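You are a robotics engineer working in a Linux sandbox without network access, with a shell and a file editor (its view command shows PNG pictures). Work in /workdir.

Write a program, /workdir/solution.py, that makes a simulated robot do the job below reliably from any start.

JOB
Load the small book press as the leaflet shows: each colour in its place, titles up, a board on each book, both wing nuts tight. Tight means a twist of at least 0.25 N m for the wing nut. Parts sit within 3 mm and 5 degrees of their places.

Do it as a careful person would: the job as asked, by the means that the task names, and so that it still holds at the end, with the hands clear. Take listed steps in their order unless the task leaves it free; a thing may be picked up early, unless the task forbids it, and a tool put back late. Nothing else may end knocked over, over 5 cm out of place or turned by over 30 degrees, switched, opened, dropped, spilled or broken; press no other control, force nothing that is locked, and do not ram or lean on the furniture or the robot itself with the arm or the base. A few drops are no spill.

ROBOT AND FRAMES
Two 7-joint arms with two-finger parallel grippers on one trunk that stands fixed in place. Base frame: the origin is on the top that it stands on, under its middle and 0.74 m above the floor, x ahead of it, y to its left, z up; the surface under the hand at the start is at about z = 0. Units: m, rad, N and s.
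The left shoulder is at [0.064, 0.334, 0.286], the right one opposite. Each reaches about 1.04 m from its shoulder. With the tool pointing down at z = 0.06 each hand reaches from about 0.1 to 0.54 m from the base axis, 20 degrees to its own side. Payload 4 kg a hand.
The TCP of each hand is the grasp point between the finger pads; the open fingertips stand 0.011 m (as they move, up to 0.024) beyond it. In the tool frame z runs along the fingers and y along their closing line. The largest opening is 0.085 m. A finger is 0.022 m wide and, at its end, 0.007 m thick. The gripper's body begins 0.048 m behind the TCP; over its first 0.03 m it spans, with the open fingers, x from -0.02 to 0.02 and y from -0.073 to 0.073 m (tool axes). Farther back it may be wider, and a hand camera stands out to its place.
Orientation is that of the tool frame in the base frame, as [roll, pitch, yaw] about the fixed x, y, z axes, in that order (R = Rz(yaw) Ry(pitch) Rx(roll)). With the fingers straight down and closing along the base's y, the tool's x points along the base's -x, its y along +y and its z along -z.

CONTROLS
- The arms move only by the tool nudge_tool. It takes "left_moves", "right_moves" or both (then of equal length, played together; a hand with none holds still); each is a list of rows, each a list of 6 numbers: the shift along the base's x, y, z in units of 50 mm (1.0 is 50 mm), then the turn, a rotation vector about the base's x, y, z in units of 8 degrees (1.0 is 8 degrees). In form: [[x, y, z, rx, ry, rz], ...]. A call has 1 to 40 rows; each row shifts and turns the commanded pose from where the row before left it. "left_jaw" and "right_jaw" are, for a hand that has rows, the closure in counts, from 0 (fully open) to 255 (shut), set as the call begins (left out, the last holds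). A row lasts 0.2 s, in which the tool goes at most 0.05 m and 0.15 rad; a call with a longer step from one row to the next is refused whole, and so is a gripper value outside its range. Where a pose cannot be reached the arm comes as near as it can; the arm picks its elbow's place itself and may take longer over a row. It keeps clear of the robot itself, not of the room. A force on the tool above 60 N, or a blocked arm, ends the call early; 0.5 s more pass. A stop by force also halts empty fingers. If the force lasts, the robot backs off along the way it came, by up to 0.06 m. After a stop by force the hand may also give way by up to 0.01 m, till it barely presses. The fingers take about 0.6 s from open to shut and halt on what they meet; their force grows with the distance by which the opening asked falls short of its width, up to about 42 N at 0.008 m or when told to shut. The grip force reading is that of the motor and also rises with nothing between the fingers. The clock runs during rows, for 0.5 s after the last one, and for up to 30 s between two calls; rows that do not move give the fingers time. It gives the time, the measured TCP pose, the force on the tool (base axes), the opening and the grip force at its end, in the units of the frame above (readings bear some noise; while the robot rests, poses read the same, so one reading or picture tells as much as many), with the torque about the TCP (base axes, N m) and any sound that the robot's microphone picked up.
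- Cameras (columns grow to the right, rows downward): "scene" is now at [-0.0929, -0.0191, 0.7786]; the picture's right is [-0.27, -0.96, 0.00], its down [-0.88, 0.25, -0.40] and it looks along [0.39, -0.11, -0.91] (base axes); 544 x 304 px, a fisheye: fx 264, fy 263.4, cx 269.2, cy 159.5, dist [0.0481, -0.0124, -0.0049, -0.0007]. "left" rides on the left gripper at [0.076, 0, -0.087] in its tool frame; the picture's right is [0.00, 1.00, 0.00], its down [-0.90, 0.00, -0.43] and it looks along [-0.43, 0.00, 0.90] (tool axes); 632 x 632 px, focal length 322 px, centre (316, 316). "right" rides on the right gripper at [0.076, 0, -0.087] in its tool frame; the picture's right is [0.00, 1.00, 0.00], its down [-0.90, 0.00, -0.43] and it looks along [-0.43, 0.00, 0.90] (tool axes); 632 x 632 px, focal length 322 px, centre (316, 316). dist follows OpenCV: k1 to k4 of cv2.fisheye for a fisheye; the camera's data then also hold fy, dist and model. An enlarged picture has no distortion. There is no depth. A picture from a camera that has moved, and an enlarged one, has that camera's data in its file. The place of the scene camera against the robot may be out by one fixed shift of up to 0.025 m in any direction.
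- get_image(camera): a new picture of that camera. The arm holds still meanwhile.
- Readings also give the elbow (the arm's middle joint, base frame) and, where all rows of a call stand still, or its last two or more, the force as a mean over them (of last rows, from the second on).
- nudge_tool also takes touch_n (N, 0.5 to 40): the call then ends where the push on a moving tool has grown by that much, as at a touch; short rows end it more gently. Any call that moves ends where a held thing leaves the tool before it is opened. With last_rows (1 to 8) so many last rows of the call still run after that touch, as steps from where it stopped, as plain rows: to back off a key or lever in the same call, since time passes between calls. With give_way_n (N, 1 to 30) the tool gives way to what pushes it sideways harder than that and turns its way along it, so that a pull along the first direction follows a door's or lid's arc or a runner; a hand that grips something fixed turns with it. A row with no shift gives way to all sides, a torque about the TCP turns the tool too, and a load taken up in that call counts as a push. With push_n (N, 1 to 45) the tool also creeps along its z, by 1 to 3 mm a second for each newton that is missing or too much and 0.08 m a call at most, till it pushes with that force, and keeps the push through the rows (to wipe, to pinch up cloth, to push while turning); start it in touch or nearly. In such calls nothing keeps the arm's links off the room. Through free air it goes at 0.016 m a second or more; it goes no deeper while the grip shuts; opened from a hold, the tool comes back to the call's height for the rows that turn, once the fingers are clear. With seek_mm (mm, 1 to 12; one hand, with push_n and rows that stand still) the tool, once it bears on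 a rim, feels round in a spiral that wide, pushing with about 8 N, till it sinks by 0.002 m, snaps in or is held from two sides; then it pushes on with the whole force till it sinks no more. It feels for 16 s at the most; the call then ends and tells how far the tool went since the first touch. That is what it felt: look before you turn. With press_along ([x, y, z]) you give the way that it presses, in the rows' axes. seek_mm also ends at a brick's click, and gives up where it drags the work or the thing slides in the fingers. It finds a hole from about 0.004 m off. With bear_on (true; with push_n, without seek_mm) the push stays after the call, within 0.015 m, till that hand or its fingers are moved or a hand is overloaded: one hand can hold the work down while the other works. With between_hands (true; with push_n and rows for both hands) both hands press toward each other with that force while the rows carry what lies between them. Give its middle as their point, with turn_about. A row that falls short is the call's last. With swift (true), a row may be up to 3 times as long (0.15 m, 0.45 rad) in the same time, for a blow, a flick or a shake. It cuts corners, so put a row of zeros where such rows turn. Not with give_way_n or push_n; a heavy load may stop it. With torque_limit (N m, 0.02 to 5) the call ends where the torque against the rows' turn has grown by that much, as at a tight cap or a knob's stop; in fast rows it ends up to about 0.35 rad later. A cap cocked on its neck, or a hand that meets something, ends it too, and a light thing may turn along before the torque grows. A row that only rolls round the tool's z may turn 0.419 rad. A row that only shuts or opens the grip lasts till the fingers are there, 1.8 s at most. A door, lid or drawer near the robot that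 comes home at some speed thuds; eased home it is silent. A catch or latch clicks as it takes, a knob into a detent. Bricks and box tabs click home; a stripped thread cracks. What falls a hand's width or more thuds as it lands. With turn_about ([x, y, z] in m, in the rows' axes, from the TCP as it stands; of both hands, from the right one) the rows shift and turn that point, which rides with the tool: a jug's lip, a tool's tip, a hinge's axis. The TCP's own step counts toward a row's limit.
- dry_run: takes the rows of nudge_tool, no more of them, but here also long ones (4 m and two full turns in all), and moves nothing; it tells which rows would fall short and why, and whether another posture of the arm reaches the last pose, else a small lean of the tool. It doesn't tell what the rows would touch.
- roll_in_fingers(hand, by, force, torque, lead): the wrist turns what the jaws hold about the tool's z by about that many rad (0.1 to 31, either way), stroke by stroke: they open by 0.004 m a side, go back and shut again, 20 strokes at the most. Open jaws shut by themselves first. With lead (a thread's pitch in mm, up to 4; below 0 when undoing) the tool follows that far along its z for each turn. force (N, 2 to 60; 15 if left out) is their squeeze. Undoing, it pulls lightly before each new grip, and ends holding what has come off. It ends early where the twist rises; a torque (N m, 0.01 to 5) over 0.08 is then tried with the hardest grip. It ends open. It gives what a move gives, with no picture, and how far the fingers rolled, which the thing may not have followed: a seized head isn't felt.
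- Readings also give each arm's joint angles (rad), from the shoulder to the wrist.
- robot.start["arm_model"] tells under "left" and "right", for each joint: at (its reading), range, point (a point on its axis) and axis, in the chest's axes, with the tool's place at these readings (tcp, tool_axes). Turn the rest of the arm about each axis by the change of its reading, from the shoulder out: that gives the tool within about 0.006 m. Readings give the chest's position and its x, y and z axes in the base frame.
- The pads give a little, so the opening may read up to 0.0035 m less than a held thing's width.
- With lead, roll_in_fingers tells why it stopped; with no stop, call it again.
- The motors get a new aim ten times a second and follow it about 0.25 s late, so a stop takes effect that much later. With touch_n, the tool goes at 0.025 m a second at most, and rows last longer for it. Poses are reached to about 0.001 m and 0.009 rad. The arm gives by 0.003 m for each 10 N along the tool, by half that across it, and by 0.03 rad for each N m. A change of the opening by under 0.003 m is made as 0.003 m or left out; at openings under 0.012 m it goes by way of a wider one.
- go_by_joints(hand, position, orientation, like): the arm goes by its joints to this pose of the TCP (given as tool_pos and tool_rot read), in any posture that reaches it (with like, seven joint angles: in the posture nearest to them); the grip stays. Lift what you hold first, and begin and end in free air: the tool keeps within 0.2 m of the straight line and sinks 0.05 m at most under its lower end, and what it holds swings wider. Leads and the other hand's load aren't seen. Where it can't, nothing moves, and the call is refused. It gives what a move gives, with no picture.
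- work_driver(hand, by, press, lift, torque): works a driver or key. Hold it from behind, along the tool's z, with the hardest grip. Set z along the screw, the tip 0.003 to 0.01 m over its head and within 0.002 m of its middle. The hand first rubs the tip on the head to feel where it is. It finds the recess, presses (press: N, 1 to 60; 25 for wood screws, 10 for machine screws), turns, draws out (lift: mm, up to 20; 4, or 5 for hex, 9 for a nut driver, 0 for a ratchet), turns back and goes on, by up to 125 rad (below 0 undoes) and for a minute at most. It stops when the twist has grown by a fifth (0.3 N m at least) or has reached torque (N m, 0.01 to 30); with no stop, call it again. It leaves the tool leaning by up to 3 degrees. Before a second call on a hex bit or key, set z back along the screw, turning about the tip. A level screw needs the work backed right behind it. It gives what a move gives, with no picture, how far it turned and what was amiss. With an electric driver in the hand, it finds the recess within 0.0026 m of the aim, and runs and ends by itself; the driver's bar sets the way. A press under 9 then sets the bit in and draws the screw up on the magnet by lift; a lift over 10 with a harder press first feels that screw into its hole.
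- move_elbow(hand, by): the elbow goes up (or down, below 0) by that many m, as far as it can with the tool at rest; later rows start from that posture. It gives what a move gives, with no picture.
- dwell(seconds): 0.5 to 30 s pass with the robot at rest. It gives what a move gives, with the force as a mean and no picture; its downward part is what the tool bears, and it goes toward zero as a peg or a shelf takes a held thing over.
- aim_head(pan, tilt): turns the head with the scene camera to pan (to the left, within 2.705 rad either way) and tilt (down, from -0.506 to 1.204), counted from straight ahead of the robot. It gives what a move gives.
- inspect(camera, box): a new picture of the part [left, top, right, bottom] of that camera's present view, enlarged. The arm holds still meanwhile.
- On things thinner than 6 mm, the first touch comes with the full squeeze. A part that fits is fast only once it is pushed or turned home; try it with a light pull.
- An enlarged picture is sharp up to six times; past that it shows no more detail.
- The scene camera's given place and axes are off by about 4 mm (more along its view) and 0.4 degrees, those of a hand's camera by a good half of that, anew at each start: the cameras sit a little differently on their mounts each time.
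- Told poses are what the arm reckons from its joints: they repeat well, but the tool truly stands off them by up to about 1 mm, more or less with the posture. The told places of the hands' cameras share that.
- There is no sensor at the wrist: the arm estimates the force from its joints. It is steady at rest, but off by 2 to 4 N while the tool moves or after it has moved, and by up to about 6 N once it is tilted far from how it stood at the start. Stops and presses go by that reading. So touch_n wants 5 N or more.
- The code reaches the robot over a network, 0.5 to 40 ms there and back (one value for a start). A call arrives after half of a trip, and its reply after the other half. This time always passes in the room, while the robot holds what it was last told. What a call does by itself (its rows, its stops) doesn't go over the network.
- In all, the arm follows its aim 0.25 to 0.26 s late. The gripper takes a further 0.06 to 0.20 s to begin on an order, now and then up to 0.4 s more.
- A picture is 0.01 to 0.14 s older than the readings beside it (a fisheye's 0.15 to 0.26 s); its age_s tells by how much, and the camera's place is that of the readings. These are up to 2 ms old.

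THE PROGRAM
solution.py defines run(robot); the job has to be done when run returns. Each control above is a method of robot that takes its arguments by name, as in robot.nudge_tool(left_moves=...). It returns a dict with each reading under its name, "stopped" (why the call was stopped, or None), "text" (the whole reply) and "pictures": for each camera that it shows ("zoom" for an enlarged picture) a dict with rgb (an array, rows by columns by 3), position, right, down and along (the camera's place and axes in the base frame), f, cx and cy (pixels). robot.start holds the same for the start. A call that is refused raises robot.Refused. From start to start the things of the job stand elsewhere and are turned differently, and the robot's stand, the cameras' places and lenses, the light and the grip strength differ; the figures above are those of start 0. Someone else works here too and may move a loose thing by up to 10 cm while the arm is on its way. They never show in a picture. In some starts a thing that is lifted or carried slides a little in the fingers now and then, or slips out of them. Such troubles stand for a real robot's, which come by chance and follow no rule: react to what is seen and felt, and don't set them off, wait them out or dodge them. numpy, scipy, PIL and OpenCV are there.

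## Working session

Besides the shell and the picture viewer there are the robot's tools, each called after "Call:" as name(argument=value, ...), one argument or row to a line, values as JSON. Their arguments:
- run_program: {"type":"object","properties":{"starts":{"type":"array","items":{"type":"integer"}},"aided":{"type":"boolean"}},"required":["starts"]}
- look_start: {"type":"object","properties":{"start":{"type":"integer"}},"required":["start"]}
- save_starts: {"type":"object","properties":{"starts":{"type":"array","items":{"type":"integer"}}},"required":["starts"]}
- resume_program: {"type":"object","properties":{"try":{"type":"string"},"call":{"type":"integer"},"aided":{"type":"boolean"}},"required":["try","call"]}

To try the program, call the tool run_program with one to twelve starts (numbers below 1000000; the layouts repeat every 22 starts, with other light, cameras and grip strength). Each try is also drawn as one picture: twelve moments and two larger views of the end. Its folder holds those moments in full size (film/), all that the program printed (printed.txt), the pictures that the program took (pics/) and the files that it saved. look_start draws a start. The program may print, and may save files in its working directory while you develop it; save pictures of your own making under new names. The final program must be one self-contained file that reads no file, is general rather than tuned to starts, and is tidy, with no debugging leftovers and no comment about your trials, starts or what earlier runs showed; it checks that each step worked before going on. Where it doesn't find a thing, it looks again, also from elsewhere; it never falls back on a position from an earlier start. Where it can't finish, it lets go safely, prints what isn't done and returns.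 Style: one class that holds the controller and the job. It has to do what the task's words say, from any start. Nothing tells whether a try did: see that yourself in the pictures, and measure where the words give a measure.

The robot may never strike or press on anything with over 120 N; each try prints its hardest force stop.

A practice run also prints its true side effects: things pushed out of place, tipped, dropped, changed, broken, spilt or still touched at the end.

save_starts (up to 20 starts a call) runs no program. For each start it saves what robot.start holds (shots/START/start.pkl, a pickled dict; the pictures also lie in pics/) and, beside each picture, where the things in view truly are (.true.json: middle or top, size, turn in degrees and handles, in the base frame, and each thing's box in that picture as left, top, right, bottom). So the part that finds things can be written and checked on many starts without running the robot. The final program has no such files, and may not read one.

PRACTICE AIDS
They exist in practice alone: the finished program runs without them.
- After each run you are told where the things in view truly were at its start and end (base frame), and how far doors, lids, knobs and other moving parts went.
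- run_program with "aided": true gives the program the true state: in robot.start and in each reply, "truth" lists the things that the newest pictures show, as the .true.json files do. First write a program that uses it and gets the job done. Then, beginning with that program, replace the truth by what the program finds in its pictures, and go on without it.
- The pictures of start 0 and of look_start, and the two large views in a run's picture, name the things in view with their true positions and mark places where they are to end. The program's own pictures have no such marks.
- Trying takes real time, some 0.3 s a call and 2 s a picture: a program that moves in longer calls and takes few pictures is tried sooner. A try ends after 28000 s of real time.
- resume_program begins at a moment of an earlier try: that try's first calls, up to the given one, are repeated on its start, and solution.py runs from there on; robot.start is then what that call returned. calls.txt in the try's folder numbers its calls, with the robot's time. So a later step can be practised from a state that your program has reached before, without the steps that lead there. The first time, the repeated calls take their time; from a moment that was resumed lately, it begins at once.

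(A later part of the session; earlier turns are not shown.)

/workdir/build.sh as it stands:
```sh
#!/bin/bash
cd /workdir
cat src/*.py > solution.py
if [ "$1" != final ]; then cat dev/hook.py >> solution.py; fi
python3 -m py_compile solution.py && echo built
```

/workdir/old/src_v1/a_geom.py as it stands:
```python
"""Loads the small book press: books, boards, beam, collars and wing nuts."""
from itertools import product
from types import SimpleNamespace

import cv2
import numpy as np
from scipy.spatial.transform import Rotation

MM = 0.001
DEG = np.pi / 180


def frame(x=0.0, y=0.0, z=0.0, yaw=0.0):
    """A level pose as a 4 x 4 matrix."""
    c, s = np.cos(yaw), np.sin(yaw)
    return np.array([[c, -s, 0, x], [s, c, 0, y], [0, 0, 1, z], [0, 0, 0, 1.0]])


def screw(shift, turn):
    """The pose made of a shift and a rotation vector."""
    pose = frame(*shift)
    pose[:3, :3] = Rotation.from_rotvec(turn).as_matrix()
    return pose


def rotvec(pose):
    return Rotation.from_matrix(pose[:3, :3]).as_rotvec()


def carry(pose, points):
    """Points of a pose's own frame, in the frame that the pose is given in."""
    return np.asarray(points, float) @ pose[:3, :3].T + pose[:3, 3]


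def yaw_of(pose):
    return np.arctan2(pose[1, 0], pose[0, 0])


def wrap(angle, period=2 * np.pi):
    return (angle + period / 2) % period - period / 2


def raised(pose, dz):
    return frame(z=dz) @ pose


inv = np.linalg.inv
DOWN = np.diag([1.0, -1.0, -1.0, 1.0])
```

```bash
cd /workdir && cat src/a_geom.py src/b_const.py src/c_fit.py src/d_grip.py
```

```text
"""Loads the small book press: books, boards, beam, collars and wing nuts."""
import heapq
from collections import Counter
from functools import lru_cache
from itertools import product
from types import SimpleNamespace

import cv2
import numpy as np
from scipy.spatial.transform import Rotation

MM = 0.001
DEG = np.pi / 180


def frame(x=0.0, y=0.0, z=0.0, yaw=0.0):
    """A level pose as a 4 x 4 matrix."""
    c, s = np.cos(yaw), np.sin(yaw)
    return np.array([[c, -s, 0, x], [s, c, 0, y], [0, 0, 1, z], [0, 0, 0, 1.0]])


def screw(shift, turn):
    """The pose made of a shift and a rotation vector."""
    pose = frame(*shift)
    pose[:3, :3] = Rotation.from_rotvec(turn).as_matrix()
    return pose


def rotvec(pose):
    return Rotation.from_matrix(pose[:3, :3]).as_rotvec()


def angle_of(pose):
    return np.linalg.norm(rotvec(pose))


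def carry(pose, points):
    """Points of a pose's own frame, in the frame that the pose is given in."""
    return np.asarray(points, float) @ pose[:3, :3].T + pose[:3, 3]


def yaw_of(pose):
    return np.arctan2(pose[1, 0], pose[0, 0])


def wrap(angle, period=2 * np.pi):
    return (angle + period / 2) % period - period / 2


def raised(pose, dz):
    return frame(z=dz) @ pose


def level(pose):
    return frame(*pose[:3, 3], yaw_of(pose))


def tilt_of(pose):
    return np.arccos(np.clip(pose[2, 2], -1, 1))


def apart(a, b):
    """How far two poses lie from each other, seen from above."""
    return np.linalg.norm(a[:2, 3] - b[:2, 3])


inv = np.linalg.inv
DOWN = np.diag([1.0, -1.0, -1.0, 1.0])

# ---------------------------------------------------------------- the press and its parts
# A part's frame has its origin under its middle. The press's x runs from post to post and its
# y points to the fence; a book's y points to the head of its title.

BASE = np.array([240, 110, 22]) * MM
FENCE = np.array([150, 8, 30]) * MM
FENCE_Y = 43 * MM
PATCH = np.array([56.2, 76.2]) * MM
STACK_X = 42 * MM
POST_X, POST_TOP, POST_RADIUS, TIP_RADIUS = 102 * MM, 132 * MM, 4 * MM, 3 * MM
THREAD_PITCH, NUT_SEAT = 1.25 * MM, 118 * MM
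HUB_RADIUS, HUB_HEIGHT = 10.4 * MM, 12 * MM
WING = np.array([[10.3, 4.3], [17.9, 7.1], [23.4, 17.1], [19.8, 24.6], [12.2, 23.2], [7.1, 12.0]]) * MM
SIZE = {"book": np.array([52, 72, 14]) * MM, "board": np.array([56, 74, 9]) * MM,
        "beam": np.array([236, 34, 18]) * MM, "collar": np.array([24, 24, 9]) * MM,
        "nut": np.array([47, 20.8, 24.6]) * MM}

# The leaflet's layers from the bottom up, left and right as seen with the fence at the back.
LAYERS = [("red", "blue"), ("board", "board"), ("green", "yellow"), ("board", "board"),
          ("purple", "black"), ("board", "board")]
BOOKS = ("red", "blue", "green", "yellow", "purple", "black")
SLABS = ("book", "board")

# Colours as log(red / green) and log(blue / green), and how far glare or shade may scale them.
TINTS = {"red": (1.2, 0.0, 0.4, 1.4), "blue": (-0.62, 0.66, 0.4, 1.6),
         "green": (-0.95, -0.58, 0.4, 1.4), "yellow": (0.2, -1.25, 0.45, 1.6),
         "purple": (0.52, 0.88, 0.35, 1.4), "black": (-0.03, 0.12, 0.0, 1.6),
         "board": (0.14, -0.27, 0.55, 1.7), "beam": (0.46, -0.28, 0.45, 1.6),
         "collar": (0.04, -0.05, 0.0, 2.0), "nut": (0.27, -1.0, 0.5, 1.8),
         "base": (-0.36, -0.18, 0.3, 1.6), "fence": (0.31, -0.5, 0.5, 1.8)}
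PAPER_TINT = np.array([0.04, -0.1])

# The turns (roll, pitch and yaw, in degrees) after which a part fits its place as before.
ALIKE = {"book": [(0, 0, 0)], "nut": [(0, 0, yaw) for yaw in range(0, 360, 30)],
         "collar": list(product((0, 180), [0], range(0, 360, 30))),
         "board": list(product((0, 180), [0], (0, 180))), "beam": list(product((0, 180), [0], (0, 180)))}

# The rolls and pitches at which a part that has fallen is looked for.
SLAB_RESTS = [(0, 0), (25, 0), (55, 0), (90, 0), (0, 25), (0, 55), (0, 90)]
RESTS = {"book": SLAB_RESTS, "board": SLAB_RESTS, "beam": [(0, 0), (30, 0), (90, 0)],
         "collar": [(0, 0), (30, 0), (90, 0)],
         "nut": [(0, 0), (30, 0), (0, 30), (90, -20), (90, 0), (90, 20), (145, 0), (180, 0)]}

TRAY_FLOOR = 3 * MM  # about where the loose parts lie
PRINTED = 0.09  # the contrast from which fine strokes count as print
SURE = 0.5  # the share of its edges and colour from which a thing counts as seen
CERTAIN = 0.67  # the share of its edges that a close look must bear out before a part is reached for

TWIST_AIM = 0.8  # N m at which turning a nut ends, as the wrist reads it with its own friction
TWIST_TIGHT = 0.45  # N m by which that reading must fall when the fingers let go

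# ---------------------------------------------------------------- the robot

HANDS = {"left": 1, "right": -1}
SHOULDER = np.array([0.062, 0.333, 0.286])
WRIST_BACK = 0.3095  # from the TCP to the wrist's bend
WRIST_RANGE = (0.252, 0.722)  # from the shoulder to the wrist's bend
OPEN = 85 * MM
PAST_WINGS = 58 * MM  # an opening at which the fingers turn clear of a nut
CARRY_HEIGHT = 0.19  # of the TCP: what it holds then clears the posts
LOOK_HEIGHT = 0.07  # above a grip, for a close look
TIP_RISE = {"book": 2.5 * MM, "board": 1.8 * MM, "beam": 4 * MM, "collar": 1.5 * MM, "nut": 2.5 * MM}
NO_WAY = 10  # the cost from which a grip is of no use


# ---------------------------------------------------------------- fitting a model to pictures
# A model is an array with a row for each point on an edge: place (3), direction (3), kind and
# the number of its stroke. Outlines run anticlockwise, so that the inside is on their left.

STEP, LIGHT, DARK, LINE = range(4)  # any change; inside lighter; inside darker; a thin line


def stroke(a, b, kind=STEP, pitch=1.5 * MM):
    a, b = np.asarray(a, float), np.asarray(b, float)
    length = np.linalg.norm(b - a)
    n = max(3, int(length / pitch))
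    points = a + np.linspace(0.06, 0.94, n)[:, None] * (b - a)
    return np.c_[points, np.tile((b - a) / length, (n, 1)), np.full(n, kind)]


def corners(half_x, half_y, z, x=0.0, y=0.0):
    return np.array([[x - half_x, y - half_y, z], [x + half_x, y - half_y, z],
                     [x + half_x, y + half_y, z], [x - half_x, y + half_y, z]])


def outline(points, kind=STEP, pitch=1.5 * MM):
    return [stroke(a, b, kind, pitch) for a, b in zip(points, np.roll(points, -1, 0))]


def arc(radius, z, kind=STEP, x=0.0, start=0.0, span=2 * np.pi, n=48):
    a = start + (np.arange(n) + 0.5) * span / n
    return np.c_[x + radius * np.cos(a), radius * np.sin(a), np.full(n, z),
                 -np.sin(a), np.cos(a), np.zeros(n), np.full(n, kind)]


def join(strokes):
    return np.vstack([np.c_[s, np.full(len(s), k)] for k, s in enumerate(strokes)])


def pixels(view, points):
    """Where points of the camera's frame lie in the picture."""
    return view.centre + view.f * points[..., :2] / np.maximum(points[..., 2:], 1e-3)


def sample(image, uv):
    uv = uv.astype(np.float32)
    return cv2.remap(image, uv[..., 0], uv[..., 1], cv2.INTER_LINEAR, borderMode=cv2.BORDER_REPLICATE)


def in_sight(view, uv, margin=2):
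    size = np.array(view.image.shape[1::-1])
    inside = np.all((uv >= margin) & (uv < size - 1 - margin), -1)
    at = np.clip(np.rint(uv).astype(int), 0, size - 1)
    return inside & view.clear[at[..., 1], at[..., 0]]


def find_edges(view, pose, model, reach):
    """Looks across each of the model's edges, as far as reach, for its like in the picture."""
    to_camera = inv(view.camera) @ pose
    rows = model(inv(to_camera)[:3, 3])
    points = carry(to_camera, rows[:, :3])
    uv = pixels(view, points)
    along = pixels(view, points + 1e-4 * rows[:, 3:6] @ to_camera[:3, :3].T) - uv
    along /= np.linalg.norm(along, axis=1, keepdims=True) + 1e-12
    seen = in_sight(view, uv)
    rows, uv, along, depth = rows[seen], uv[seen], along[seen], points[seen, 2]
    if len(rows) < 8:
        return None
    across = np.c_[-along[:, 1], along[:, 0]]
    scale = view.f / np.median(depth)
    span = max(2.5, reach * scale)
    step = max(0.5, span / 16)
    blur = float(np.round(max(0.8, step), 1))
    if blur not in view.blurred:
        view.blurred[blur] = cv2.GaussianBlur(view.image, (0, 0), blur)
    lag = max(1, int(round(1.0 / step)))
    wide = max(lag, int(round(max(1.5, 0.6 * MM * scale) / step)))
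    n = int(np.ceil(span / step))
    offsets = np.arange(-n - wide, n + wide + 1) * step
    line = uv[:, None] + offsets[None, :, None] * across[:, None]
    side = max(1.0, min(0.4 * MM * scale, 2.0)) * along[:, None]
    profile = sum(sample(view.blurred[blur], line + k * side) for k in (-1, 0, 1)) / 3

    def shifted(k):
        return profile[:, wide + k:wide + k + 2 * n + 1]

    change = (shifted(-lag) - shifted(lag)) / (shifted(0).mean(-1, keepdims=True).mean(1, keepdims=True) + 20)
    bump = (2 * shifted(0) - shifted(-wide) - shifted(wide)).mean(-1) / (shifted(0).mean((1, 2))[:, None] + 20)
    kind = rows[:, 6:7]
    response = np.select([kind == STEP, kind == LIGHT, kind == DARK],
                         [np.sqrt((change ** 2).mean(-1)), change.mean(-1), -change.mean(-1)],
                         bump * np.sign(bump[:, n // 2:n + n // 2 + 1].max(1).mean()
                                        + bump[:, n // 2:n + n // 2 + 1].min(1).mean()))
    response = np.maximum(response, 0)
    pooled = response.copy()
    for number in np.unique(rows[:, 7]):
        own = rows[:, 7] == number
        pooled[own] = cv2.blur(np.sqrt(response[own]), (1, 5), borderType=cv2.BORDER_REPLICATE) ** 2
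    peaks = (pooled[:, 1:-1] >= pooled[:, :-2]) & (pooled[:, 1:-1] > pooled[:, 2:])
    near = np.exp(-1.5 * (np.arange(1 - n, n) / n) ** 2)
    best = np.argmax(np.sqrt(pooled[:, 1:-1]) * peaks * near, 1) + 1
    each = np.arange(len(rows))
    left, top, right = (pooled[each, best + k] for k in (-1, 0, 1))
    fine = np.clip(0.5 * (left - right) / np.minimum(left - 2 * top + right, -1e-9), -0.5, 0.5)
    found = peaks.any(1) & (top > 0.018)
    return SimpleNamespace(points=rows[:, :3], stroke=rows[:, 7], across=across, scale=scale,
                           weight=found * np.minimum(1, top / 0.06),
                           at=uv + ((best - n + fine) * step)[:, None] * across)


def misses(view, pose, edges):
    """How far (m) the model's edges lie from those found, and how that changes with the model's
    pose and with the camera's, each moved in its own frame."""
    to_camera = inv(view.camera) @ pose
    points = carry(to_camera, edges.points)
    miss = np.sum((pixels(view, points) - edges.at) * edges.across, 1) / edges.scale
    slope = np.c_[edges.across, -np.sum(edges.across * points[:, :2], 1) / points[:, 2]]
    slope *= view.f / points[:, 2:] / edges.scale
    own = slope @ to_camera[:3, :3]
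    return miss, np.c_[own, np.cross(edges.points, own)], -np.c_[slope, np.cross(points, slope)]


def fit(views, pose, model, freedom, reach=4 * MM, mount_freedom=None):
    """Moves a model onto its edges in the pictures. Freedom is how far the pose may be wrong, in
    its own frame. With mount_freedom the camera's place on the hand is put right as well."""
    first, mend = pose, np.eye(4)
    told = [view.camera for view in views]
    spread = np.r_[freedom, np.full(6, 1e-9) if mount_freedom is None else mount_freedom]
    grain = max(0.12 * MM, 0.45 * np.linalg.norm(told[0][:3, 3] - pose[:3, 3]) / views[0].f)
    support = 0.0
    reaches = [r for r in reach * 0.6 ** np.arange(8) if r > 0.7 * MM] + [0.7 * MM] * 2
    for reach in reaches:
        found = [(view, edges) for view in views if (edges := find_edges(view, pose, model, reach))]
        if not found:
            return SimpleNamespace(pose=pose, support=0.0, mend=mend, doubt=spread[:6])
        weight = np.concatenate([edges.weight for _, edges in found])
        for soft in np.maximum(grain, reach * np.array([0.5, 0.3, 0.2, 0.15])):
            miss, by_pose, by_mount = (np.concatenate(x) for x in zip(*(misses(v, pose, e) for v, e in found)))
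            trust = weight / (1 + (miss / soft) ** 2) ** 2 / (5 * soft) ** 2
            slope = np.c_[by_pose, by_mount]
            gone = np.concatenate([np.r_[d[:3, 3], rotvec(d)] for d in (inv(first) @ pose, mend)])
            stiffness = slope.T @ (slope * trust[:, None]) + np.diag(spread ** -2.0)
            change = -np.linalg.solve(stiffness, slope.T @ (trust * miss) + gone / spread ** 2)
            pose, mend = pose @ screw(change[:3], change[3:6]), mend @ screw(change[6:9], change[9:])
            for view, camera in zip(views, told):
                view.camera = camera @ mend
        support = np.mean((weight > 0) * (np.abs(miss) < 2.5 * grain))
    return SimpleNamespace(pose=pose, support=support, mend=mend,
                           doubt=np.sqrt(np.diag(inv(stiffness)))[:6])


# ---------------------------------------------------------------- the hand's shape, and grips

def fingertip(width):
    """How far the fingertips stand beyond the TCP at an opening."""
    link = 57.15 * MM
    return np.sqrt(link ** 2 - (width / 2 - 5 * MM) ** 2) - 32.1 * MM


def hand_boxes(width):
    """The gripper as boxes in the tool's frame; its body and its camera come last."""
    h, t = width / 2 / MM, fingertip(width) / MM
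    finger = [([-11, h, t - 39], [11, h + 7.5, t]), ([-8, h + 7, t - 39], [8, h + 13, t - 12]),
              ([-13.5, h + 1, t - 66], [13.5, h + 27, t - 38]),
              ([-19.5, h - 3, t - 75], [19.5, h + 15, t - 43]),
              ([-13.5, 20, -100], [13.5, 54 + 0.45 * h, -48])]
    boxes = finger + [([a[0], -b[1], a[2]], [b[0], -a[1], b[2]]) for a, b in finger]
    boxes += [([-19, -25, -80], [19, 25, -53]), ([-38, -45, -340], [38, 45, -78]),
              ([38, -26, -135], [104, 26, -74])]
    return np.array(boxes) * MM


@lru_cache(None)
def hand_corners(width):
    return np.array([list(product(*box.T)) for box in hand_boxes(width)])


def hide(view, points):
    """Marks what lies behind a convex body as out of sight."""
    uv = pixels(view, carry(inv(view.camera), points))
    hidden = np.zeros(view.clear.shape, np.uint8)
    cv2.fillConvexPoly(hidden, cv2.convexHull(np.clip(uv, -2e4, 2e4).astype(np.int32)), 1)
    view.clear = view.clear & (cv2.dilate(hidden, np.ones((7, 7), np.uint8)) == 0)


def clearance(tool, width, points):
    """How near the hand comes to any of the points."""
    points = carry(inv(tool), points)
    points = points[(np.abs(points[:, 1]) < 0.09) & (np.abs(points[:, 0] - 0.03) < 0.09), None]
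    boxes = hand_boxes(width)
    outside = np.maximum(np.maximum(boxes[:, 0] - points, points - boxes[:, 1]), 0)
    return np.linalg.norm(outside, axis=-1).min(initial=0.02)


@lru_cache(None)
def grips(kind):
    """The ways to hold a part: the tool's pose in the part's frame, the width, how awkward the grip
    is, and whether the part can be put into the press with it."""
    x, y, z = SIZE[kind]
    slab = kind in SLABS
    spans = {"collar": [(yaw, x) for yaw in range(0, 180, 30)], "beam": [(0, y)],
             "nut": [(0, y), (90, x)]}.get(kind, [(90, x), (0, y)])
    offsets = (0, -10, 10, -20, 20) if slab else (0, -20, 20) if kind == "beam" else (0,)
    leans = (0, -8, 8, -15, 15, -22, 22, -33, 33, -45, 45, -90, 90)
    ways = []
    for (yaw, width), end, offset, lean, shallow, roll in product(spans, (0, 180), offsets, leans, (0, 2), (0, 180)):
        rise = z / 2 if abs(lean) == 90 else TIP_RISE[kind] + (shallow + 11 * abs(np.sin(lean * DEG))) * MM
        tips = frame(yaw=(yaw + end) * DEG) @ frame(offset * MM, 0, rise) @ screw([0, 0, 0], [0, lean * DEG, 0])
        crosswise = width == spans[0][1]
        ways.append(SimpleNamespace(
            pose=turned(kind, roll) @ tips @ frame(z=fingertip(width)) @ DOWN, width=width,
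            awkward=abs(offset) / 40 + min(abs(lean) / 15, 1) ** 2 + abs(lean) / 90 + shallow + 2 * (not crosswise),
            exact=crosswise and lean == 0 if kind == "nut" else abs(lean) < 25))
    return ways


def crowding(tool, width, floor, points):
    """What a grip costs for coming near the points, or near the floor that the part rests on."""
    if carry(tool, hand_corners(width))[..., 2].min() < floor + 1 * MM:
        return NO_WAY
    points = points[points[:, 2] > floor + 4 * MM]
    gap = min(clearance(tool, opening, points) for opening in (width, width + 10 * MM))
    return 4 * max(0, 1 - gap / (6 * MM)) ** 2 + NO_WAY * (gap < 1.5 * MM)


def overhead(tool):
    """A pose, raised if it is lower than things are carried."""
    return raised(tool, max(0, CARRY_HEIGHT - tool[2, 3]))


def from_shoulder(hand, tool):
    """Where the wrist's bend is from the shoulder."""
    return carry(tool, [0, 0, -WRIST_BACK]) - SHOULDER * [1, HANDS[hand], 1]


def bearing(hand, tool):
    x, y, _ = from_shoulder(hand, tool)
    return np.arctan2(y, x)


def wrist_roll(hand, tool):
    return wrap(yaw_of(tool) - bearing(hand, tool))


def strain(hand, tool):
    """About 0 for a pose that the arm takes with ease, and over NO_WAY for one that it cannot take."""
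    reach = np.linalg.norm(from_shoulder(hand, tool))
    spare = min(reach - WRIST_RANGE[0], WRIST_RANGE[1] - reach)
    roll, lean = abs(wrist_roll(hand, tool)), tilt_of(tool @ DOWN)
    if spare < 0 or roll > 2.85 or lean > 58 * DEG:
        return 2 * NO_WAY
    return max(0, 1 - spare / 0.02) ** 2 + (roll / 2.6) ** 6 + (lean / (50 * DEG)) ** 4


def pointing_down(hand, point, roll):
    """The tool's pose at a point with a given roll of the wrist, moved into the arm's reach if need be."""
    tool = frame(*point) @ DOWN
    x, y, z = from_shoulder(hand, tool)
    least, most = np.sqrt(np.maximum((WRIST_RANGE + np.array([0.02, -0.02])) ** 2 - z ** 2, 0))
    shift = np.array([x, y]) * (np.clip(np.hypot(x, y), least, most) / np.hypot(x, y) - 1)
    return frame(*shift) @ frame(*point, bearing(hand, tool) + roll) @ DOWN
```

```bash
cd /workdir && cat src/d_find.py dev/hook.py
```

```text
# ---------------------------------------------------------------- the parts' shapes

def kind_of(name):
    return "book" if name in BOOKS else name


def size_of(name):
    return SIZE[kind_of(name)]


def box_of(pose, size):
    """The corners of a box that stands on a pose."""
    return carry(pose, np.vstack([corners(*size[:2] / 2, z) for z in (0, size[2])]))


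def cloud(pose, size, pitch=4 * MM):
    """Points that fill a box which stands on a pose."""
    steps = [np.linspace(0, side, int(side / pitch) + 2) for side in size]
    return carry(pose, np.stack(np.meshgrid(*steps), -1).reshape(-1, 3) - [*size[:2] / 2, 0])


def gaps(pose, size, points):
    """How far points lie outside a box that stands on a pose; below 0 inside it."""
    return (np.abs(carry(inv(pose), points) - [0, 0, size[2] / 2]) - size / 2).max(1)


def middle_of(name, pose):
    return carry(pose, [0, 0, size_of(name)[2] / 2])


def floor_of(name, pose):
    """The height of a part's lowest point."""
    size = size_of(name)
    if name == "collar":
        points = np.vstack([arc(size[0] / 2, z)[:, :3] for z in (0, size[2])])
    elif name == "nut":
        points = np.vstack([arc(HUB_RADIUS, z)[:, :3] for z in (0, HUB_HEIGHT)] + wing_rims())
    else:
        points = box_of(np.eye(4), size)
    return carry(pose, points)[:, 2].min()


def turned(name, roll, pitch=0, yaw=0):
    """A turn of a part about its middle, given in degrees."""
    middle, turn = frame(z=size_of(name)[2] / 2), np.eye(4)
    turn[:3, :3] = Rotation.from_euler("xyz", [roll, pitch, yaw], degrees=True).as_matrix()
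    return middle @ turn @ inv(middle)


def resting(name, roll, pitch):
    """A part's pose when it rests so turned on z = 0, with its middle over the origin."""
    pose = turned(name, roll, pitch)
    return raised(pose, -floor_of(name, pose))


def overlap(a, b):
    """Whether two parts that were seen would fill the same space."""
    size = size_of(a.name)
    core = cloud(a.pose @ frame(z=0.3 * size[2]), size * [0.7, 0.7, 0.4], 6 * MM)
    return gaps(b.pose, size_of(b.name), core).min() < 0


def places():
    """The parts in the order of loading, each with its place in the press's frame."""
    z = BASE[2]
    for layer in LAYERS:
        yield from ((name, frame(side * STACK_X, 0, z)) for name, side in zip(layer, (-1, 1)))
        z += size_of(layer[0])[2]
    yield "beam", frame(z=z)
    z += SIZE["beam"][2]
    for name in ("collar", "nut"):
        yield from ((name, frame(side * POST_X, 0, z)) for side in (-1, 1))
        z += SIZE[name][2]


# ---------------------------------------------------------------- their edges, as an eye sees them

def slab_model(kind):
    size = SIZE[kind]
    half, middle = size / 2 - 0.12 * MM, np.array([0, 0, size[2] / 2])

    def model(eye):
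        toward = eye - middle

        def shows(axis, sign):
            return (sign * toward[axis] - half[axis]) * np.delete(size, axis).min() > 0.5 * MM * np.linalg.norm(toward)

        strokes = []
        for (along, a, b), sign_a, sign_b in product(((0, 1, 2), (1, 0, 2), (2, 0, 1)), (-1, 1), (-1, 1)):
            if (shows(a, sign_a) or shows(b, sign_b)) and (along < 2 or abs(toward[2]) < np.hypot(*toward[:2])):
                ends = np.zeros((2, 3))
                ends[:, along], ends[:, a], ends[:, b] = (-1, 1), sign_a, sign_b
                strokes.append(stroke(*(middle + ends * half), pitch=3 * MM if kind == "beam" else 1.5 * MM))
        if kind == "beam":
            strokes += [arc(4.85 * MM, size[2] * (toward[2] > 0), DARK, x) for x in (-POST_X, POST_X)]
        return join(strokes)
    return model


def cover_model(eye):
    """A book's front cover with its printed border."""
    z = SIZE["book"][2]
    return join(outline(corners(20.15 * MM, 30.65 * MM, z, x=1.45 * MM), LINE, 1 * MM)
                + outline(corners(25.85 * MM, 35.8 * MM, z - 0.2 * MM), STEP, 2.5 * MM))


def flanks(radius, low, high, eye, x=0.0):
    toward = np.arctan2(eye[1], eye[0] - x)
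    aside = radius * np.array([-np.sin(toward), np.cos(toward), 0])
    return [stroke([x, 0, low] + k * aside, [x, 0, high] + k * aside, pitch=2 * MM) for k in (-1, 1)]


def drum_strokes(radius, bore, height, eye):
    near, far = (height, 0) if eye[2] > height / 2 else (0, height)
    toward = np.arctan2(eye[1], eye[0])
    strokes = [arc(radius, near), arc(bore, near, n=32), arc(radius, far, start=toward - 1, span=2, n=18)]
    return strokes + flanks(radius, 0, height, eye) * int(abs(eye[2]) < np.hypot(*eye[:2]))


def collar_model(eye):
    return join(drum_strokes(SIZE["collar"][0] / 2, 4.5 * MM, SIZE["collar"][2], eye))


def wing_rims():
    return [np.c_[side * WING[:, 0], np.full(len(WING), face * 2.2 * MM), WING[:, 1]]
            for side in (-1, 1) for face in (-1, 1)]


def nut_model(eye):
    hub = join(drum_strokes(HUB_RADIUS, 4.3 * MM, HUB_HEIGHT, eye))
    hub = hub[(np.abs(hub[:, 1]) > 3.5 * MM) | (np.abs(hub[:, 0]) < 7 * MM) | (hub[:, 2] < 3 * MM)]
    wings = join([stroke(a, b, pitch=1.2 * MM) for rim in wing_rims() for a, b in zip(rim, rim[1:])
                  if a[1] * (eye[1] - a[1]) > 0 or np.cross(b - a, [0, a[0], 0]) @ (eye - a) > 0])
    wings[:, 7] += hub[:, 7].max() + 1
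    boxes = [([x - 5 * MM, -2 * MM, 10 * MM], [x + 5 * MM, 2 * MM, 22 * MM]) for x in (-16 * MM, 16 * MM)]
    return unhidden(np.vstack([hub, wings]), eye, boxes)


def post_strokes(eye, x, low):
    """A post's two flanks from the height low up, and its tip."""
    toward = np.arctan2(eye[1], eye[0] - x)
    strokes = [arc(TIP_RADIUS, POST_TOP, x=x, n=24),
               arc(POST_RADIUS, POST_TOP - 2 * MM, x=x, start=toward + 1.3, span=2 * np.pi - 2.6, n=20)]
    if np.hypot(eye[1], eye[0] - x) > 3 * POST_RADIUS:
        strokes += flanks(POST_RADIUS - 0.1 * MM, low, POST_TOP - 3 * MM, eye, x)
    return strokes


def rounded_strokes(size, eye, rounding, y=0.0, z=0.0):
    """The silhouette of a box with rounded edges: for each side its top edge, or its foot if that shows."""
    half = size[:2] / 2 - 0.4 * rounding
    top = outline(corners(*half, z + size[2] - 0.4 * rounding, y=y), pitch=2.5 * MM)
    foot = outline(corners(*half, z + 0.4 * rounding, y=y), pitch=2.5 * MM)
    facing = np.array([y - eye[1], eye[0], eye[1] - y, -eye[0]]) - half[[1, 0, 1, 0]]
    shown = facing * size[2] / max(eye[2] - z, 0.01) > 0.5 * MM
    return [low if shows else high for high, low, shows in zip(top, foot, shown)]


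def patch_strokes(x):
    return outline(corners(*PATCH / 2, BASE[2] + 0.2 * MM, x=x), LIGHT)


def fence_box():
    return ([-FENCE[0] / 2, FENCE_Y - FENCE[1] / 2, BASE[2]],
            [FENCE[0] / 2, FENCE_Y + FENCE[1] / 2, BASE[2] + FENCE[2]])


def patches_model(eye):
    return unhidden(join(patch_strokes(-STACK_X) + patch_strokes(STACK_X)), eye, [fence_box()])


def press_model(loaded):
    """The press's edges that show beside the parts loaded into it."""
    boxes = [(box.min(0), box.max(0)) for box in (box_of(place, size_of(name)) for name, place in loaded)]

    def model(eye):
        strokes = rounded_strokes(BASE, eye, 1.5 * MM) + rounded_strokes(FENCE, eye, 0.8 * MM, FENCE_Y, BASE[2])
        for side in (-1, 1):
            strokes += post_strokes(eye, side * POST_X, BASE[2] + 10 * MM)
            if not any(low[0] < side * STACK_X < high[0] for low, high in boxes):
                strokes += patch_strokes(side * STACK_X)
        return unhidden(join(strokes), eye, boxes + [fence_box()])
    return model


def unhidden(rows, eye, boxes):
    """The rows of a model that none of the boxes hides from the eye."""
    ray = eye - rows[:, :3]
    ray[np.abs(ray) < 1e-9] = 1e-9
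    keep = np.ones(len(rows), bool)
    for low, high in boxes:
        a, b = (np.add(low, 0.5 * MM) - rows[:, :3]) / ray, (np.add(high, -0.5 * MM) - rows[:, :3]) / ray
        keep &= np.maximum(np.minimum(a, b).max(1), 0) >= np.maximum(a, b).min(1)
    return rows[keep]


MODELS = {"book": slab_model("book"), "board": slab_model("board"), "beam": slab_model("beam"),
          "collar": collar_model, "nut": nut_model}


# ---------------------------------------------------------------- searching a picture

def grid(xs, ys, z):
    return np.array([[x, y, z] for x in xs for y in ys])


def colour_points(name):
    """Points of a part at which its colour shows."""
    x, y, z = size_of(name)
    if name == "collar":
        return arc(8.5 * MM, z / 2, n=8)[:, :3]
    if name == "nut":
        return np.vstack([arc(7.5 * MM, 8 * MM, n=6)[:, :3], grid(np.array([-20, -17, -14, 14, 17, 20]) * MM, [0], 18 * MM)])
    return grid(np.linspace(-0.3, 0.3, 4) * x, np.linspace(-0.32, 0.32, 5) * y, z / 2)


def part_stencil(name, rest=(0, 0)):
    """What a search for a part looks for: its edges and colours, the poses to try, and how finely."""
    step, grain = {"beam": (3, 2), "collar": (15, 1), "nut": (12, 1.2)}.get(name, (6, 2))
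    span = 360 if any(rest) else 1 if name == "collar" else 180
    return SimpleNamespace(model=MODELS[kind_of(name)], colours={name: colour_points(name)}, size=size_of(name),
                           poses=[frame(yaw=yaw * DEG) @ resting(name, *rest) for yaw in range(0, span, step)],
                           grain=grain * MM, flat=not any(rest))


def press_stencil(empty):
    top = BASE[2] + FENCE[2]
    edges = outline(corners(*BASE[:2] / 2, BASE[2]), pitch=20 * MM)
    edges += outline(corners(*FENCE[:2] / 2, top, y=FENCE_Y), pitch=15 * MM)[::2]
    edges += [edge[::8] for x in (-STACK_X, STACK_X) for edge in patch_strokes(x) if empty]
    colours = {"base": grid(np.array([-110, -85, 85, 110]) * MM, np.array([-45, -25, 25]) * MM, BASE[2]),
               "fence": grid(np.linspace(-60, 60, 7) * MM, [FENCE_Y], top)}
    return SimpleNamespace(model=lambda eye: np.vstack(edges), colours=colours, size=BASE,
                           poses=[frame(yaw=yaw * DEG) for yaw in range(0, 360, 3)], grain=2.5 * MM, flat=True)


def tint(view, rgb):
    tone = np.log(rgb + 6.0)
    return np.stack([tone[..., 0] - tone[..., 1], tone[..., 2] - tone[..., 1]], -1) - view.cast


def likeness(tints, name):
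    """From 0 to 1, how well tints match a named colour."""
    a, b, least, most = TINTS[name]
    own = np.array([a, b], np.float32)
    nearest = np.clip(tints @ own / (own @ own), least, most)[..., None] * own
    spread = 0.1 + 0.12 * np.linalg.norm(nearest, axis=-1)
    return 1 / (1 + (np.linalg.norm(tints - nearest, axis=-1) / spread) ** 4)


def colours_at(view, pose, points):
    """The picture's colours at points of a pose's frame, and which of them are in sight."""
    points = carry(inv(view.camera) @ pose, points)
    uv = pixels(view, points)
    return sample(view.image, uv.reshape(-1, uv.shape[-2], 2)).reshape(points.shape), in_sight(view, uv)


def search(view, stencil, floor, middle, half, most):
    """Likely poses of a thing that rests at the height floor within half of middle, with their scores."""
    grain = stencil.grain
    pad = int(np.linalg.norm(stencil.size) / 2 / grain) + 4
    nx, ny = (2 * (np.asarray(half) / grain).astype(int) + 1) * np.ones(2, int)
    xs, ys = (middle[k] + (np.arange(n + 2 * pad) - pad - n // 2) * grain for k, n in enumerate((nx, ny)))
    eye = (view.camera[:3, 3] - [*middle[:2], floor]) * ([0, 0, 1] if stencil.flat else 1)
    soft = SimpleNamespace(**{**vars(view), "image": cv2.GaussianBlur(view.image, (0, 0), max(0.4 * grain * view.f / eye[2], 0.3))})
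    sheet = np.dstack([*np.meshgrid(xs, ys), np.zeros((len(ys), len(xs)))])

    @lru_cache(None)
    def plan(layer):
        return colours_at(soft, frame(z=floor + layer * grain), sheet)

    @lru_cache(None)
    def contrasts(layer):
        rgb, seen = plan(layer)
        tone = cv2.GaussianBlur(np.log(rgb + 15.0), (0, 0), 0.8)
        gx, gy = (cv2.Sobel(tone, cv2.CV_32F, *d, scale=1 / 8) for d in ((1, 0), (0, 1)))
        xx, xy, yy = (gx * gx).mean(-1), (gx * gy).mean(-1), (gy * gy).mean(-1)
        power = [np.sqrt(np.abs(yy * np.cos(a) ** 2 - xy * np.sin(2 * a) + xx * np.sin(a) ** 2))
                 for a in np.arange(8, dtype=np.float32) * np.pi / 8]
        seen = cv2.erode(seen.astype(np.uint8), np.ones((5, 5), np.uint8)) > 0
        return [np.where(seen, np.maximum(power[k] - 0.7 * power[k - 4], 0) / (power[k] + 0.03), 0.15) for k in range(8)]

    @lru_cache(None)
    def matches(layer, colour):
        rgb, seen = plan(layer)
        return np.where(seen, likeness(tint(view, rgb), colour), 0.3)

    def mean_of(chart, points):
        total = np.zeros((ny, nx), np.float32)
        for k, (i, j, layer) in enumerate(np.rint(points / grain).astype(int) + [pad, pad, 0]):
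            total += chart(k, layer)[j:j + ny, i:i + nx]
        return total / len(points)

    best, best_pose = np.zeros((ny, nx), np.float32), np.zeros((ny, nx), int)
    for number, pose in enumerate(stencil.poses):
        rows = stencil.model(carry(inv(pose), eye))
        rows = rows[::len(rows) // 100 + 1]
        along = rows[:, 3:6] @ pose[:3, :3].T
        along = along - along[:, 2:] * eye / eye[2]
        bins = np.rint(np.arctan2(along[:, 1], along[:, 0]) * 8 / np.pi).astype(int) % 8
        score = mean_of(lambda k, layer: contrasts(layer)[bins[k]], carry(pose, rows[:, :3]))
        for colour, points in stencil.colours.items():
            score *= 0.15 + 0.85 * mean_of(lambda k, layer: matches(layer, colour), carry(pose, points))
        best_pose[score > best] = number
        best = np.maximum(best, score)
    found = []
    while len(found) < most and best.max() > 0.12:
        j, i = np.unravel_index(np.argmax(best), best.shape)
        found.append((float(best[j, i]), frame(xs[i + pad], ys[j + pad], floor) @ stencil.poses[best_pose[j, i]]))
        cv2.circle(best, (int(i), int(j)), int(min(stencil.size[:2]) * 0.7 / grain), 0, -1)
    return found


# ---------------------------------------------------------------- measuring a part

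def facing(view, pose):
    """The cosine of the angle at which a camera sees a part's upper face."""
    eye = carry(inv(pose), view.camera[:3, 3])
    return eye[2] / np.linalg.norm(eye)


def lettering(views, pose):
    """How much fine print shows where a book's title belongs; NaN if no picture shows that band."""
    xs, ys = np.r_[-14:14:0.4] * MM, np.r_[6:20:0.4] * MM
    amounts = [np.nan]
    for view in views:
        rgb, seen = colours_at(view, pose, grid(xs, ys, SIZE["book"][2]).reshape(len(xs), len(ys), 3))
        if seen.all(1).mean() > 0.5 and facing(view, pose) > 0.3:
            tone = (40 * np.log(cv2.GaussianBlur(rgb, (0, 0), 0.7) + 20)).astype(np.uint8)
            strokes = cv2.absdiff(tone, cv2.medianBlur(tone, 11)).max(-1) / 40
            amounts.append(np.median(strokes[seen.all(1), 5:-5].max(1)))
    return np.fmax.reduce(amounts)


def right_way_round(views, pose):
    """A book's pose, turned so that its title is where the pictures show it, and whether they do.
    The back cover is plain; what has print at both ends of a face is no book."""
    poses = [pose @ turned("book", roll, 0, yaw) for roll in (0, 180) for yaw in (0, 180)]
    amounts = np.array([lettering(views, each) for each in poses])
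    best = int(np.argmax(np.nan_to_num(amounts)))
    if amounts[best] > PRINTED:
        if amounts[best ^ 1] > max(PRINTED, amounts[best] / 2.5):
            return None, False
        return poses[best], True
    return poses[2 * int(amounts[:2].max() <= PRINTED)], False


def colour_match(view, name, pose):
    """From 0 to 1, how well a part in this pose has its own colour, and a slab another one around it."""
    rgb, seen = colours_at(view, pose, colour_points(name))
    if seen.sum() < 3:
        return 0.0
    typical = np.median(rgb[seen], 0)
    own = float(likeness(tint(view, typical), name))
    if kind_of(name) not in SLABS:
        return own
    if own < 0.8 * max(likeness(tint(view, typical), other) for other in BOOKS + ("board",)):
        return 0.0
    around = box_of(inv(view.camera) @ pose @ frame(z=-3 * MM), size_of(name) + 6 * MM)
    rim = cv2.convexHull(pixels(view, around).astype(np.float32))[:, 0]
    rgb = sample(view.image, np.linspace(rim, np.roll(rim, -1, 0), 12))
    return own * min(1, 2 * np.mean(np.abs(np.log((rgb + 10) / (typical + 10))).max(-1) > 0.15))


def fit_cover(views, pose, freedom):
    """Fits a book's front cover, whose printed border may have been taken for its edge."""
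    fits = []
    for x, y in ((0, 0), (4.5, 0), (-4.5, 0), (0, 5), (0, -5)):
        fits.append(fit(views, pose @ frame(x * MM, y * MM), cover_model, freedom, 2 * MM))
        if fits[-1].support > 0.8:
            break
    return max(fits, key=lambda each: each.support)


def measure(views, name, pose, freedom, reach=4 * MM):
    """A part's pose from its edges, starting from a near one, with how sure it is from 0 to 1."""
    freedom = np.array(freedom) * [1, 1, 1, 1, 1, 1e-4 if name == "collar" else 1]
    part = fit(views, pose, MODELS[kind_of(name)], freedom, reach)
    if name in BOOKS:
        pose, titled = right_way_round(views, part.pose)
        if pose is None:
            part.support = 0.0
        elif titled and min(facing(view, pose) for view in views) > 0.35:
            part = fit_cover(views, pose, freedom)
        else:
            part.pose = pose
    part.name = name
    part.merit = part.support * max(colour_match(view, name, part.pose) for view in views)
    return part


def nut_on_post(view, seat):
    """The pose of a nut on the post of a seat, if there is one. Its height follows from where the
    post's tip shows in its bore."""
    guesses = [pose @ frame(yaw=yaw * DEG) for rise in (0, 4 * MM) for yaw in (-10, 0, 10)
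               for _, pose in search(view, part_stencil("nut"), seat[2, 3] + rise, seat[:2, 3], 6 * MM, 1)]
    nuts = [measure([view], "nut", pose, [0.002, 0.002, 0.003, 0.002, 0.002, 0.2], 2 * MM) for pose in guesses]
    nut = max(nuts, key=lambda nut: nut.merit, default=None)
    if nut is None or nut.merit < 0.8 * SURE:
        return None
    hub, top = carry(nut.pose, [0, 0, HUB_HEIGHT]), seat[2, 3] + POST_TOP - NUT_SEAT
    ray = (view.camera[:3, 3] - hub) / (view.camera[2, 3] - hub[2])
    tips = [fit([view], frame(*(hub + ray * rise)[:2], top), lambda eye: join([arc(TIP_RADIUS, 0)]),
                [0.001, 0.001] + [1e-6] * 4, 0.7 * MM) for rise in np.arange(-4, 4.1, 0.5) * MM]
    tip = max(tips, key=lambda tip: tip.support)
    if tip.support > 0.7:
        hub = hub + ray * ((tip.pose[:2, 3] - hub[:2]) @ ray[:2]) / (ray[:2] @ ray[:2])
    return frame(*hub[:2], hub[2] - HUB_HEIGHT, yaw_of(nut.pose))


# ================= development hooks (not part of the final program)
import sys as _sys, pickle as _pickle, traceback as _tb, time as _time
_LOG = []; _N = [0]; _FITS = []
class _Spy:
    def __init__(s, robot):
        s._r = robot; s.start = robot.start; s.Refused = robot.Refused
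    def __getattr__(s, name):
        f = getattr(s._r, name)
        def call(**a):
            _N[0] += 1
            try:
                r = f(**a)
            except Exception as e:
                _LOG.append((_N[0], name, a, repr(e))); raise
            keep = {k: v for k, v in r.items() if k != 'pictures'}
            keep['pictures'] = {k: {**v, 'rgb': None} for k, v in (r.get('pictures') or {}).items()}
            _LOG.append((_N[0], name, a, keep))
            if r.get('stopped') and 'as much as was asked' not in str(r['stopped']) and 'left the tool' not in r['stopped']: print('  stopped: %s' % r['stopped'][8:90])
            return r
        return call
_fit0 = fit
def fit(views, pose, model, freedom, reach=4 * MM, mount_freedom=None):
    r = _fit0(views, pose, model, freedom, reach, mount_freedom)
    if len(views) == 1:
        v = views[0]; e = find_edges(v, r.pose, model, 0.7 * MM)
        if e is not None:
            _FITS.append(dict(n=_N[0], start=pose, pose=r.pose, support=r.support, doubt=r.doubt, camera=v.camera, f=v.f, centre=v.centre, cast=v.cast,
                              clear=np.packbits(v.clear), uv=pixels(v, carry(inv(v.camera) @ r.pose, e.points)).astype(np.float32),
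                              miss=misses(v, r.pose, e)[0].astype(np.float32), weight=e.weight.astype(np.float32), model=model.__qualname__))
    return r
_SNAP = {}
def _snap(method):
    f = getattr(PressLoader, method)
    def g(self, *a, **k):
        _SNAP[_N[0]] = _pickle.dumps({x: y for x, y in vars(self).items() if x not in ('robot', 'state', 'lens')} | {'lens': {h: {**v, 'rgb': [0] * 632} for h, v in self.lens.items()}})
        _SNAP['at', _N[0]] = method
        return f(self, *a, **k)
    setattr(PressLoader, method, g)
for _m in ('load', 'recover', 'tighten'): _snap(_m)
_NOTES = []
def _wrap(method, say):
    f = getattr(PressLoader, method)
    def g(self, *a, **k):
        t = _time.process_time()
        r = f(self, *a, **k)
        say(self, a, r, _time.process_time() - t)
        return r
    setattr(PressLoader, method, g)
_wrap('pull_tight', lambda s, a, r, t: _NOTES.append('T%.2f' % r))
_wrap('see_nut', lambda s, a, r, t: _NOTES.append('g%.1f@%.0f' % (1e3 * (r[2, 3] - (s.press[a[0]] @ a[1][1])[2, 3]), yaw_of(r) / DEG % 180)))
_wrap('hunt', lambda s, a, r, t: print('hunt', a[0], np.round(a[1][:2], 3), '%.0fs' % t, [(np.round(p.pose[:3, 3], 3).tolist(), round(tilt_of(p.pose) / DEG), round(float(p.support), 2)) for p in s.loose if p.name == a[0]][-1:]))
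_wrap('survey', lambda s, a, r, t: print('survey %.0fs' % t, len(s.loose), 'least merit %.2f' % min([getattr(p, 'merit', 1) for p in s.loose] + [1])))
_wrap('rearrange', lambda s, a, r, t: print('rearrange', a[0].name, r))
_measure0 = measure
def measure(views, name, pose, freedom, reach=4 * MM):
    r = _measure0(views, name, pose, freedom, reach)
    if _sys._getframe(1).f_code.co_name == 'review':
        e = inv(pose) @ r.pose
        if np.hypot(*e[:2, 3]) > 0.0013 or r.support < 0.65 or angle_of(e) > 1.5 * DEG: _NOTES.append('%s %.1f,%.1f/%.1f/%.2f' % (name[:3], e[0, 3] * 1e3, e[1, 3] * 1e3, angle_of(e) / DEG, r.support))
    if _sys._getframe(1).f_code.co_name == 'confirm': _MERITS.append((round(float(r.support), 2), name[:3], _N[0]))
    return r
_MERITS = []
_print0 = print
def print(*a, **k):
    _print0('[%d]' % _N[0], *[x[:75] + x[75:][-12:] if isinstance(x, str) else x for x in a], **k)
_run0 = run
def run(robot):
    t = _time.process_time()
    try:
        _run0(_Spy(robot))
    except Exception:
        _print0(_tb.format_exc()[-1500:])
    _print0(' | '.join(_NOTES), 'least confirms', sorted(_MERITS)[:4])
    _print0('calls', _N[0], 'cpu %.0f' % (_time.process_time() - t))
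    _pickle.dump(dict(log=_LOG, snap=_SNAP, fits=_FITS, start={k: v for k, v in robot.start.items() if k != 'pictures'},
                      lens={k: {**v, 'rgb': None} for k, v in (robot.start.get('pictures') or {}).items()}), open('log.pkl', 'wb'))
```

```bash
cd /workdir && ./build.sh && cat dev/mkres.py dev/exp1.py dev/rep.py
```

```text
built
"""mkres.py RUN CALL [exp.py]: solution.py that resumes from the snapshot taken at that call"""
import sys,pickle,glob,base64,zlib,os
run=glob.glob('/workdir/runs/'+sys.argv[1]+'*')[0]
D=pickle.load(open(run+'/log.pkl','rb'))
if len(sys.argv)<3:
    print([(k[1],v) for k,v in D['snap'].items() if isinstance(k,tuple)]); sys.exit()
n=int(sys.argv[2])
src=''.join(open(f).read() for f in sorted(glob.glob('/workdir/src/*.py')))+open('/workdir/dev/hook.py').read()
src+='\nimport base64 as _b, zlib as _z\n_S=%r\n'%base64.b64encode(zlib.compress(D['snap'][n])).decode()
src+='''
def _restore(robot):
    x=PressLoader.__new__(PressLoader); x.robot,x.state=robot,robot.start
    vars(x).update(_pickle.loads(_z.decompress(_b.b64decode(_S)))); _N[0]=%d
    return x
def _run0(robot):
    _restore(robot).work()
'''%n
if len(sys.argv)>3: src+=open(sys.argv[3]).read()
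open('/workdir/solution.py','w').write(src)
def _run0(robot):
    x=_restore(robot)
    x.errand=SimpleNamespace(hand='right',name='beam',width=0.034,opening=0.044,origin=None)
    x.press_home('right'); x.errand=None
    v=robot.get_image(camera='right'); print([(t['centre'],t['tilt']) for t in v['truth'] if 'beam' in t['name']])
    x.run()
"""rep.py RUN [call numbers]: overlays of the fits made on those pictures; without numbers lists the calls"""
import sys,pickle,glob,numpy as np,cv2
np.set_printoptions(suppress=True,precision=1)
from PIL import Image,ImageDraw
run=glob.glob('/workdir/runs/'+sys.argv[1]+'*')[0]
D=pickle.load(open(run+'/log.pkl','rb'))
args=sys.argv[2:]
if args and args[0]=='l':
    a,b=int(args[1]),int(args[2])
    for n,name,k,r in D['log']:
        if not a<=n<=b: continue
        if name=='nudge_tool' and isinstance(r,dict):
            h='left' if 'left_moves' in k else 'right'; m=np.array(k[h+'_moves']); t=m.sum(0)
            print(n,h[0],len(m),'d',np.round(t[:3]*50,1),np.round(t[3:]*8,1),{x:y for x,y in k.items() if 'moves' not in x},'->',np.round(np.array(r[h+'_tool_pos'])*1000,1),np.round(np.degrees(r[h+'_tool_rot']),1),'w%.1f'%(r[h+'_grip_width']*1000),'F',r[h+'_contact_force'],'T',r[h+'_wrist_torque'],r['stopped'] or '')
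        else: print(n,name,k if len(str(k))<200 else '',r if isinstance(r,str) else '')
    sys.exit()
size=632; cols=2
if args[0].startswith('c'): cols=int(args[0][1:]); size=min(632,1500//cols); args=args[1:]
ims=[]
PN=[e[0] for e in D['log'] if e[1] in('inspect','get_image')]; PF=sorted((f for f in glob.glob(run+'/pics/*.png') if '/000_' not in f),key=lambda f:int(f.split('/')[-1].split('_')[0]))
if len(PN)!=len(PF): print('picture count differs',len(PN),len(PF)); PF=PF[-len(PN):]
for n in map(int,args):
    if n not in PN: print('no picture',n); continue
    f=[PF[PN.index(n)]]
    im=np.array(Image.open(f[0]).convert('RGB')); txt=str(n)
    F=[x for x in D['fits'] if x['n']==n]
    if F:
        c=np.unpackbits(F[-1]['clear'])[:im.shape[0]*im.shape[1]].reshape(im.shape[:2])
        cs,_=cv2.findContours(1-c,cv2.RETR_LIST,cv2.CHAIN_APPROX_NONE); cv2.drawContours(im,cs,-1,(255,120,0),1)
    for x in F:
        for p,m,w in zip(x['uv'],x['miss'],x['weight']):
            cv2.circle(im,tuple(np.rint(p).astype(int).tolist()),1,(0,255,0) if w>0 and abs(m)<0.0004 else (255,0,255),-1)
        txt+=' %s %.2f'%(x['model'][:6],x['support'])
    i=Image.fromarray(im).resize((size,size*im.shape[0]//im.shape[1]),Image.LANCZOS); ImageDraw.Draw(i).text((3,3),txt[:90],fill=(255,255,0)); ims.append(i)
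W=Image.new('RGB',(size*min(cols,len(ims)),size*((len(ims)+cols-1)//cols)))
for k,i in enumerate(ims): W.paste(i,((k%cols)*size,(k//cols)*size))
W.save('/workdir/dev/m.png')
```

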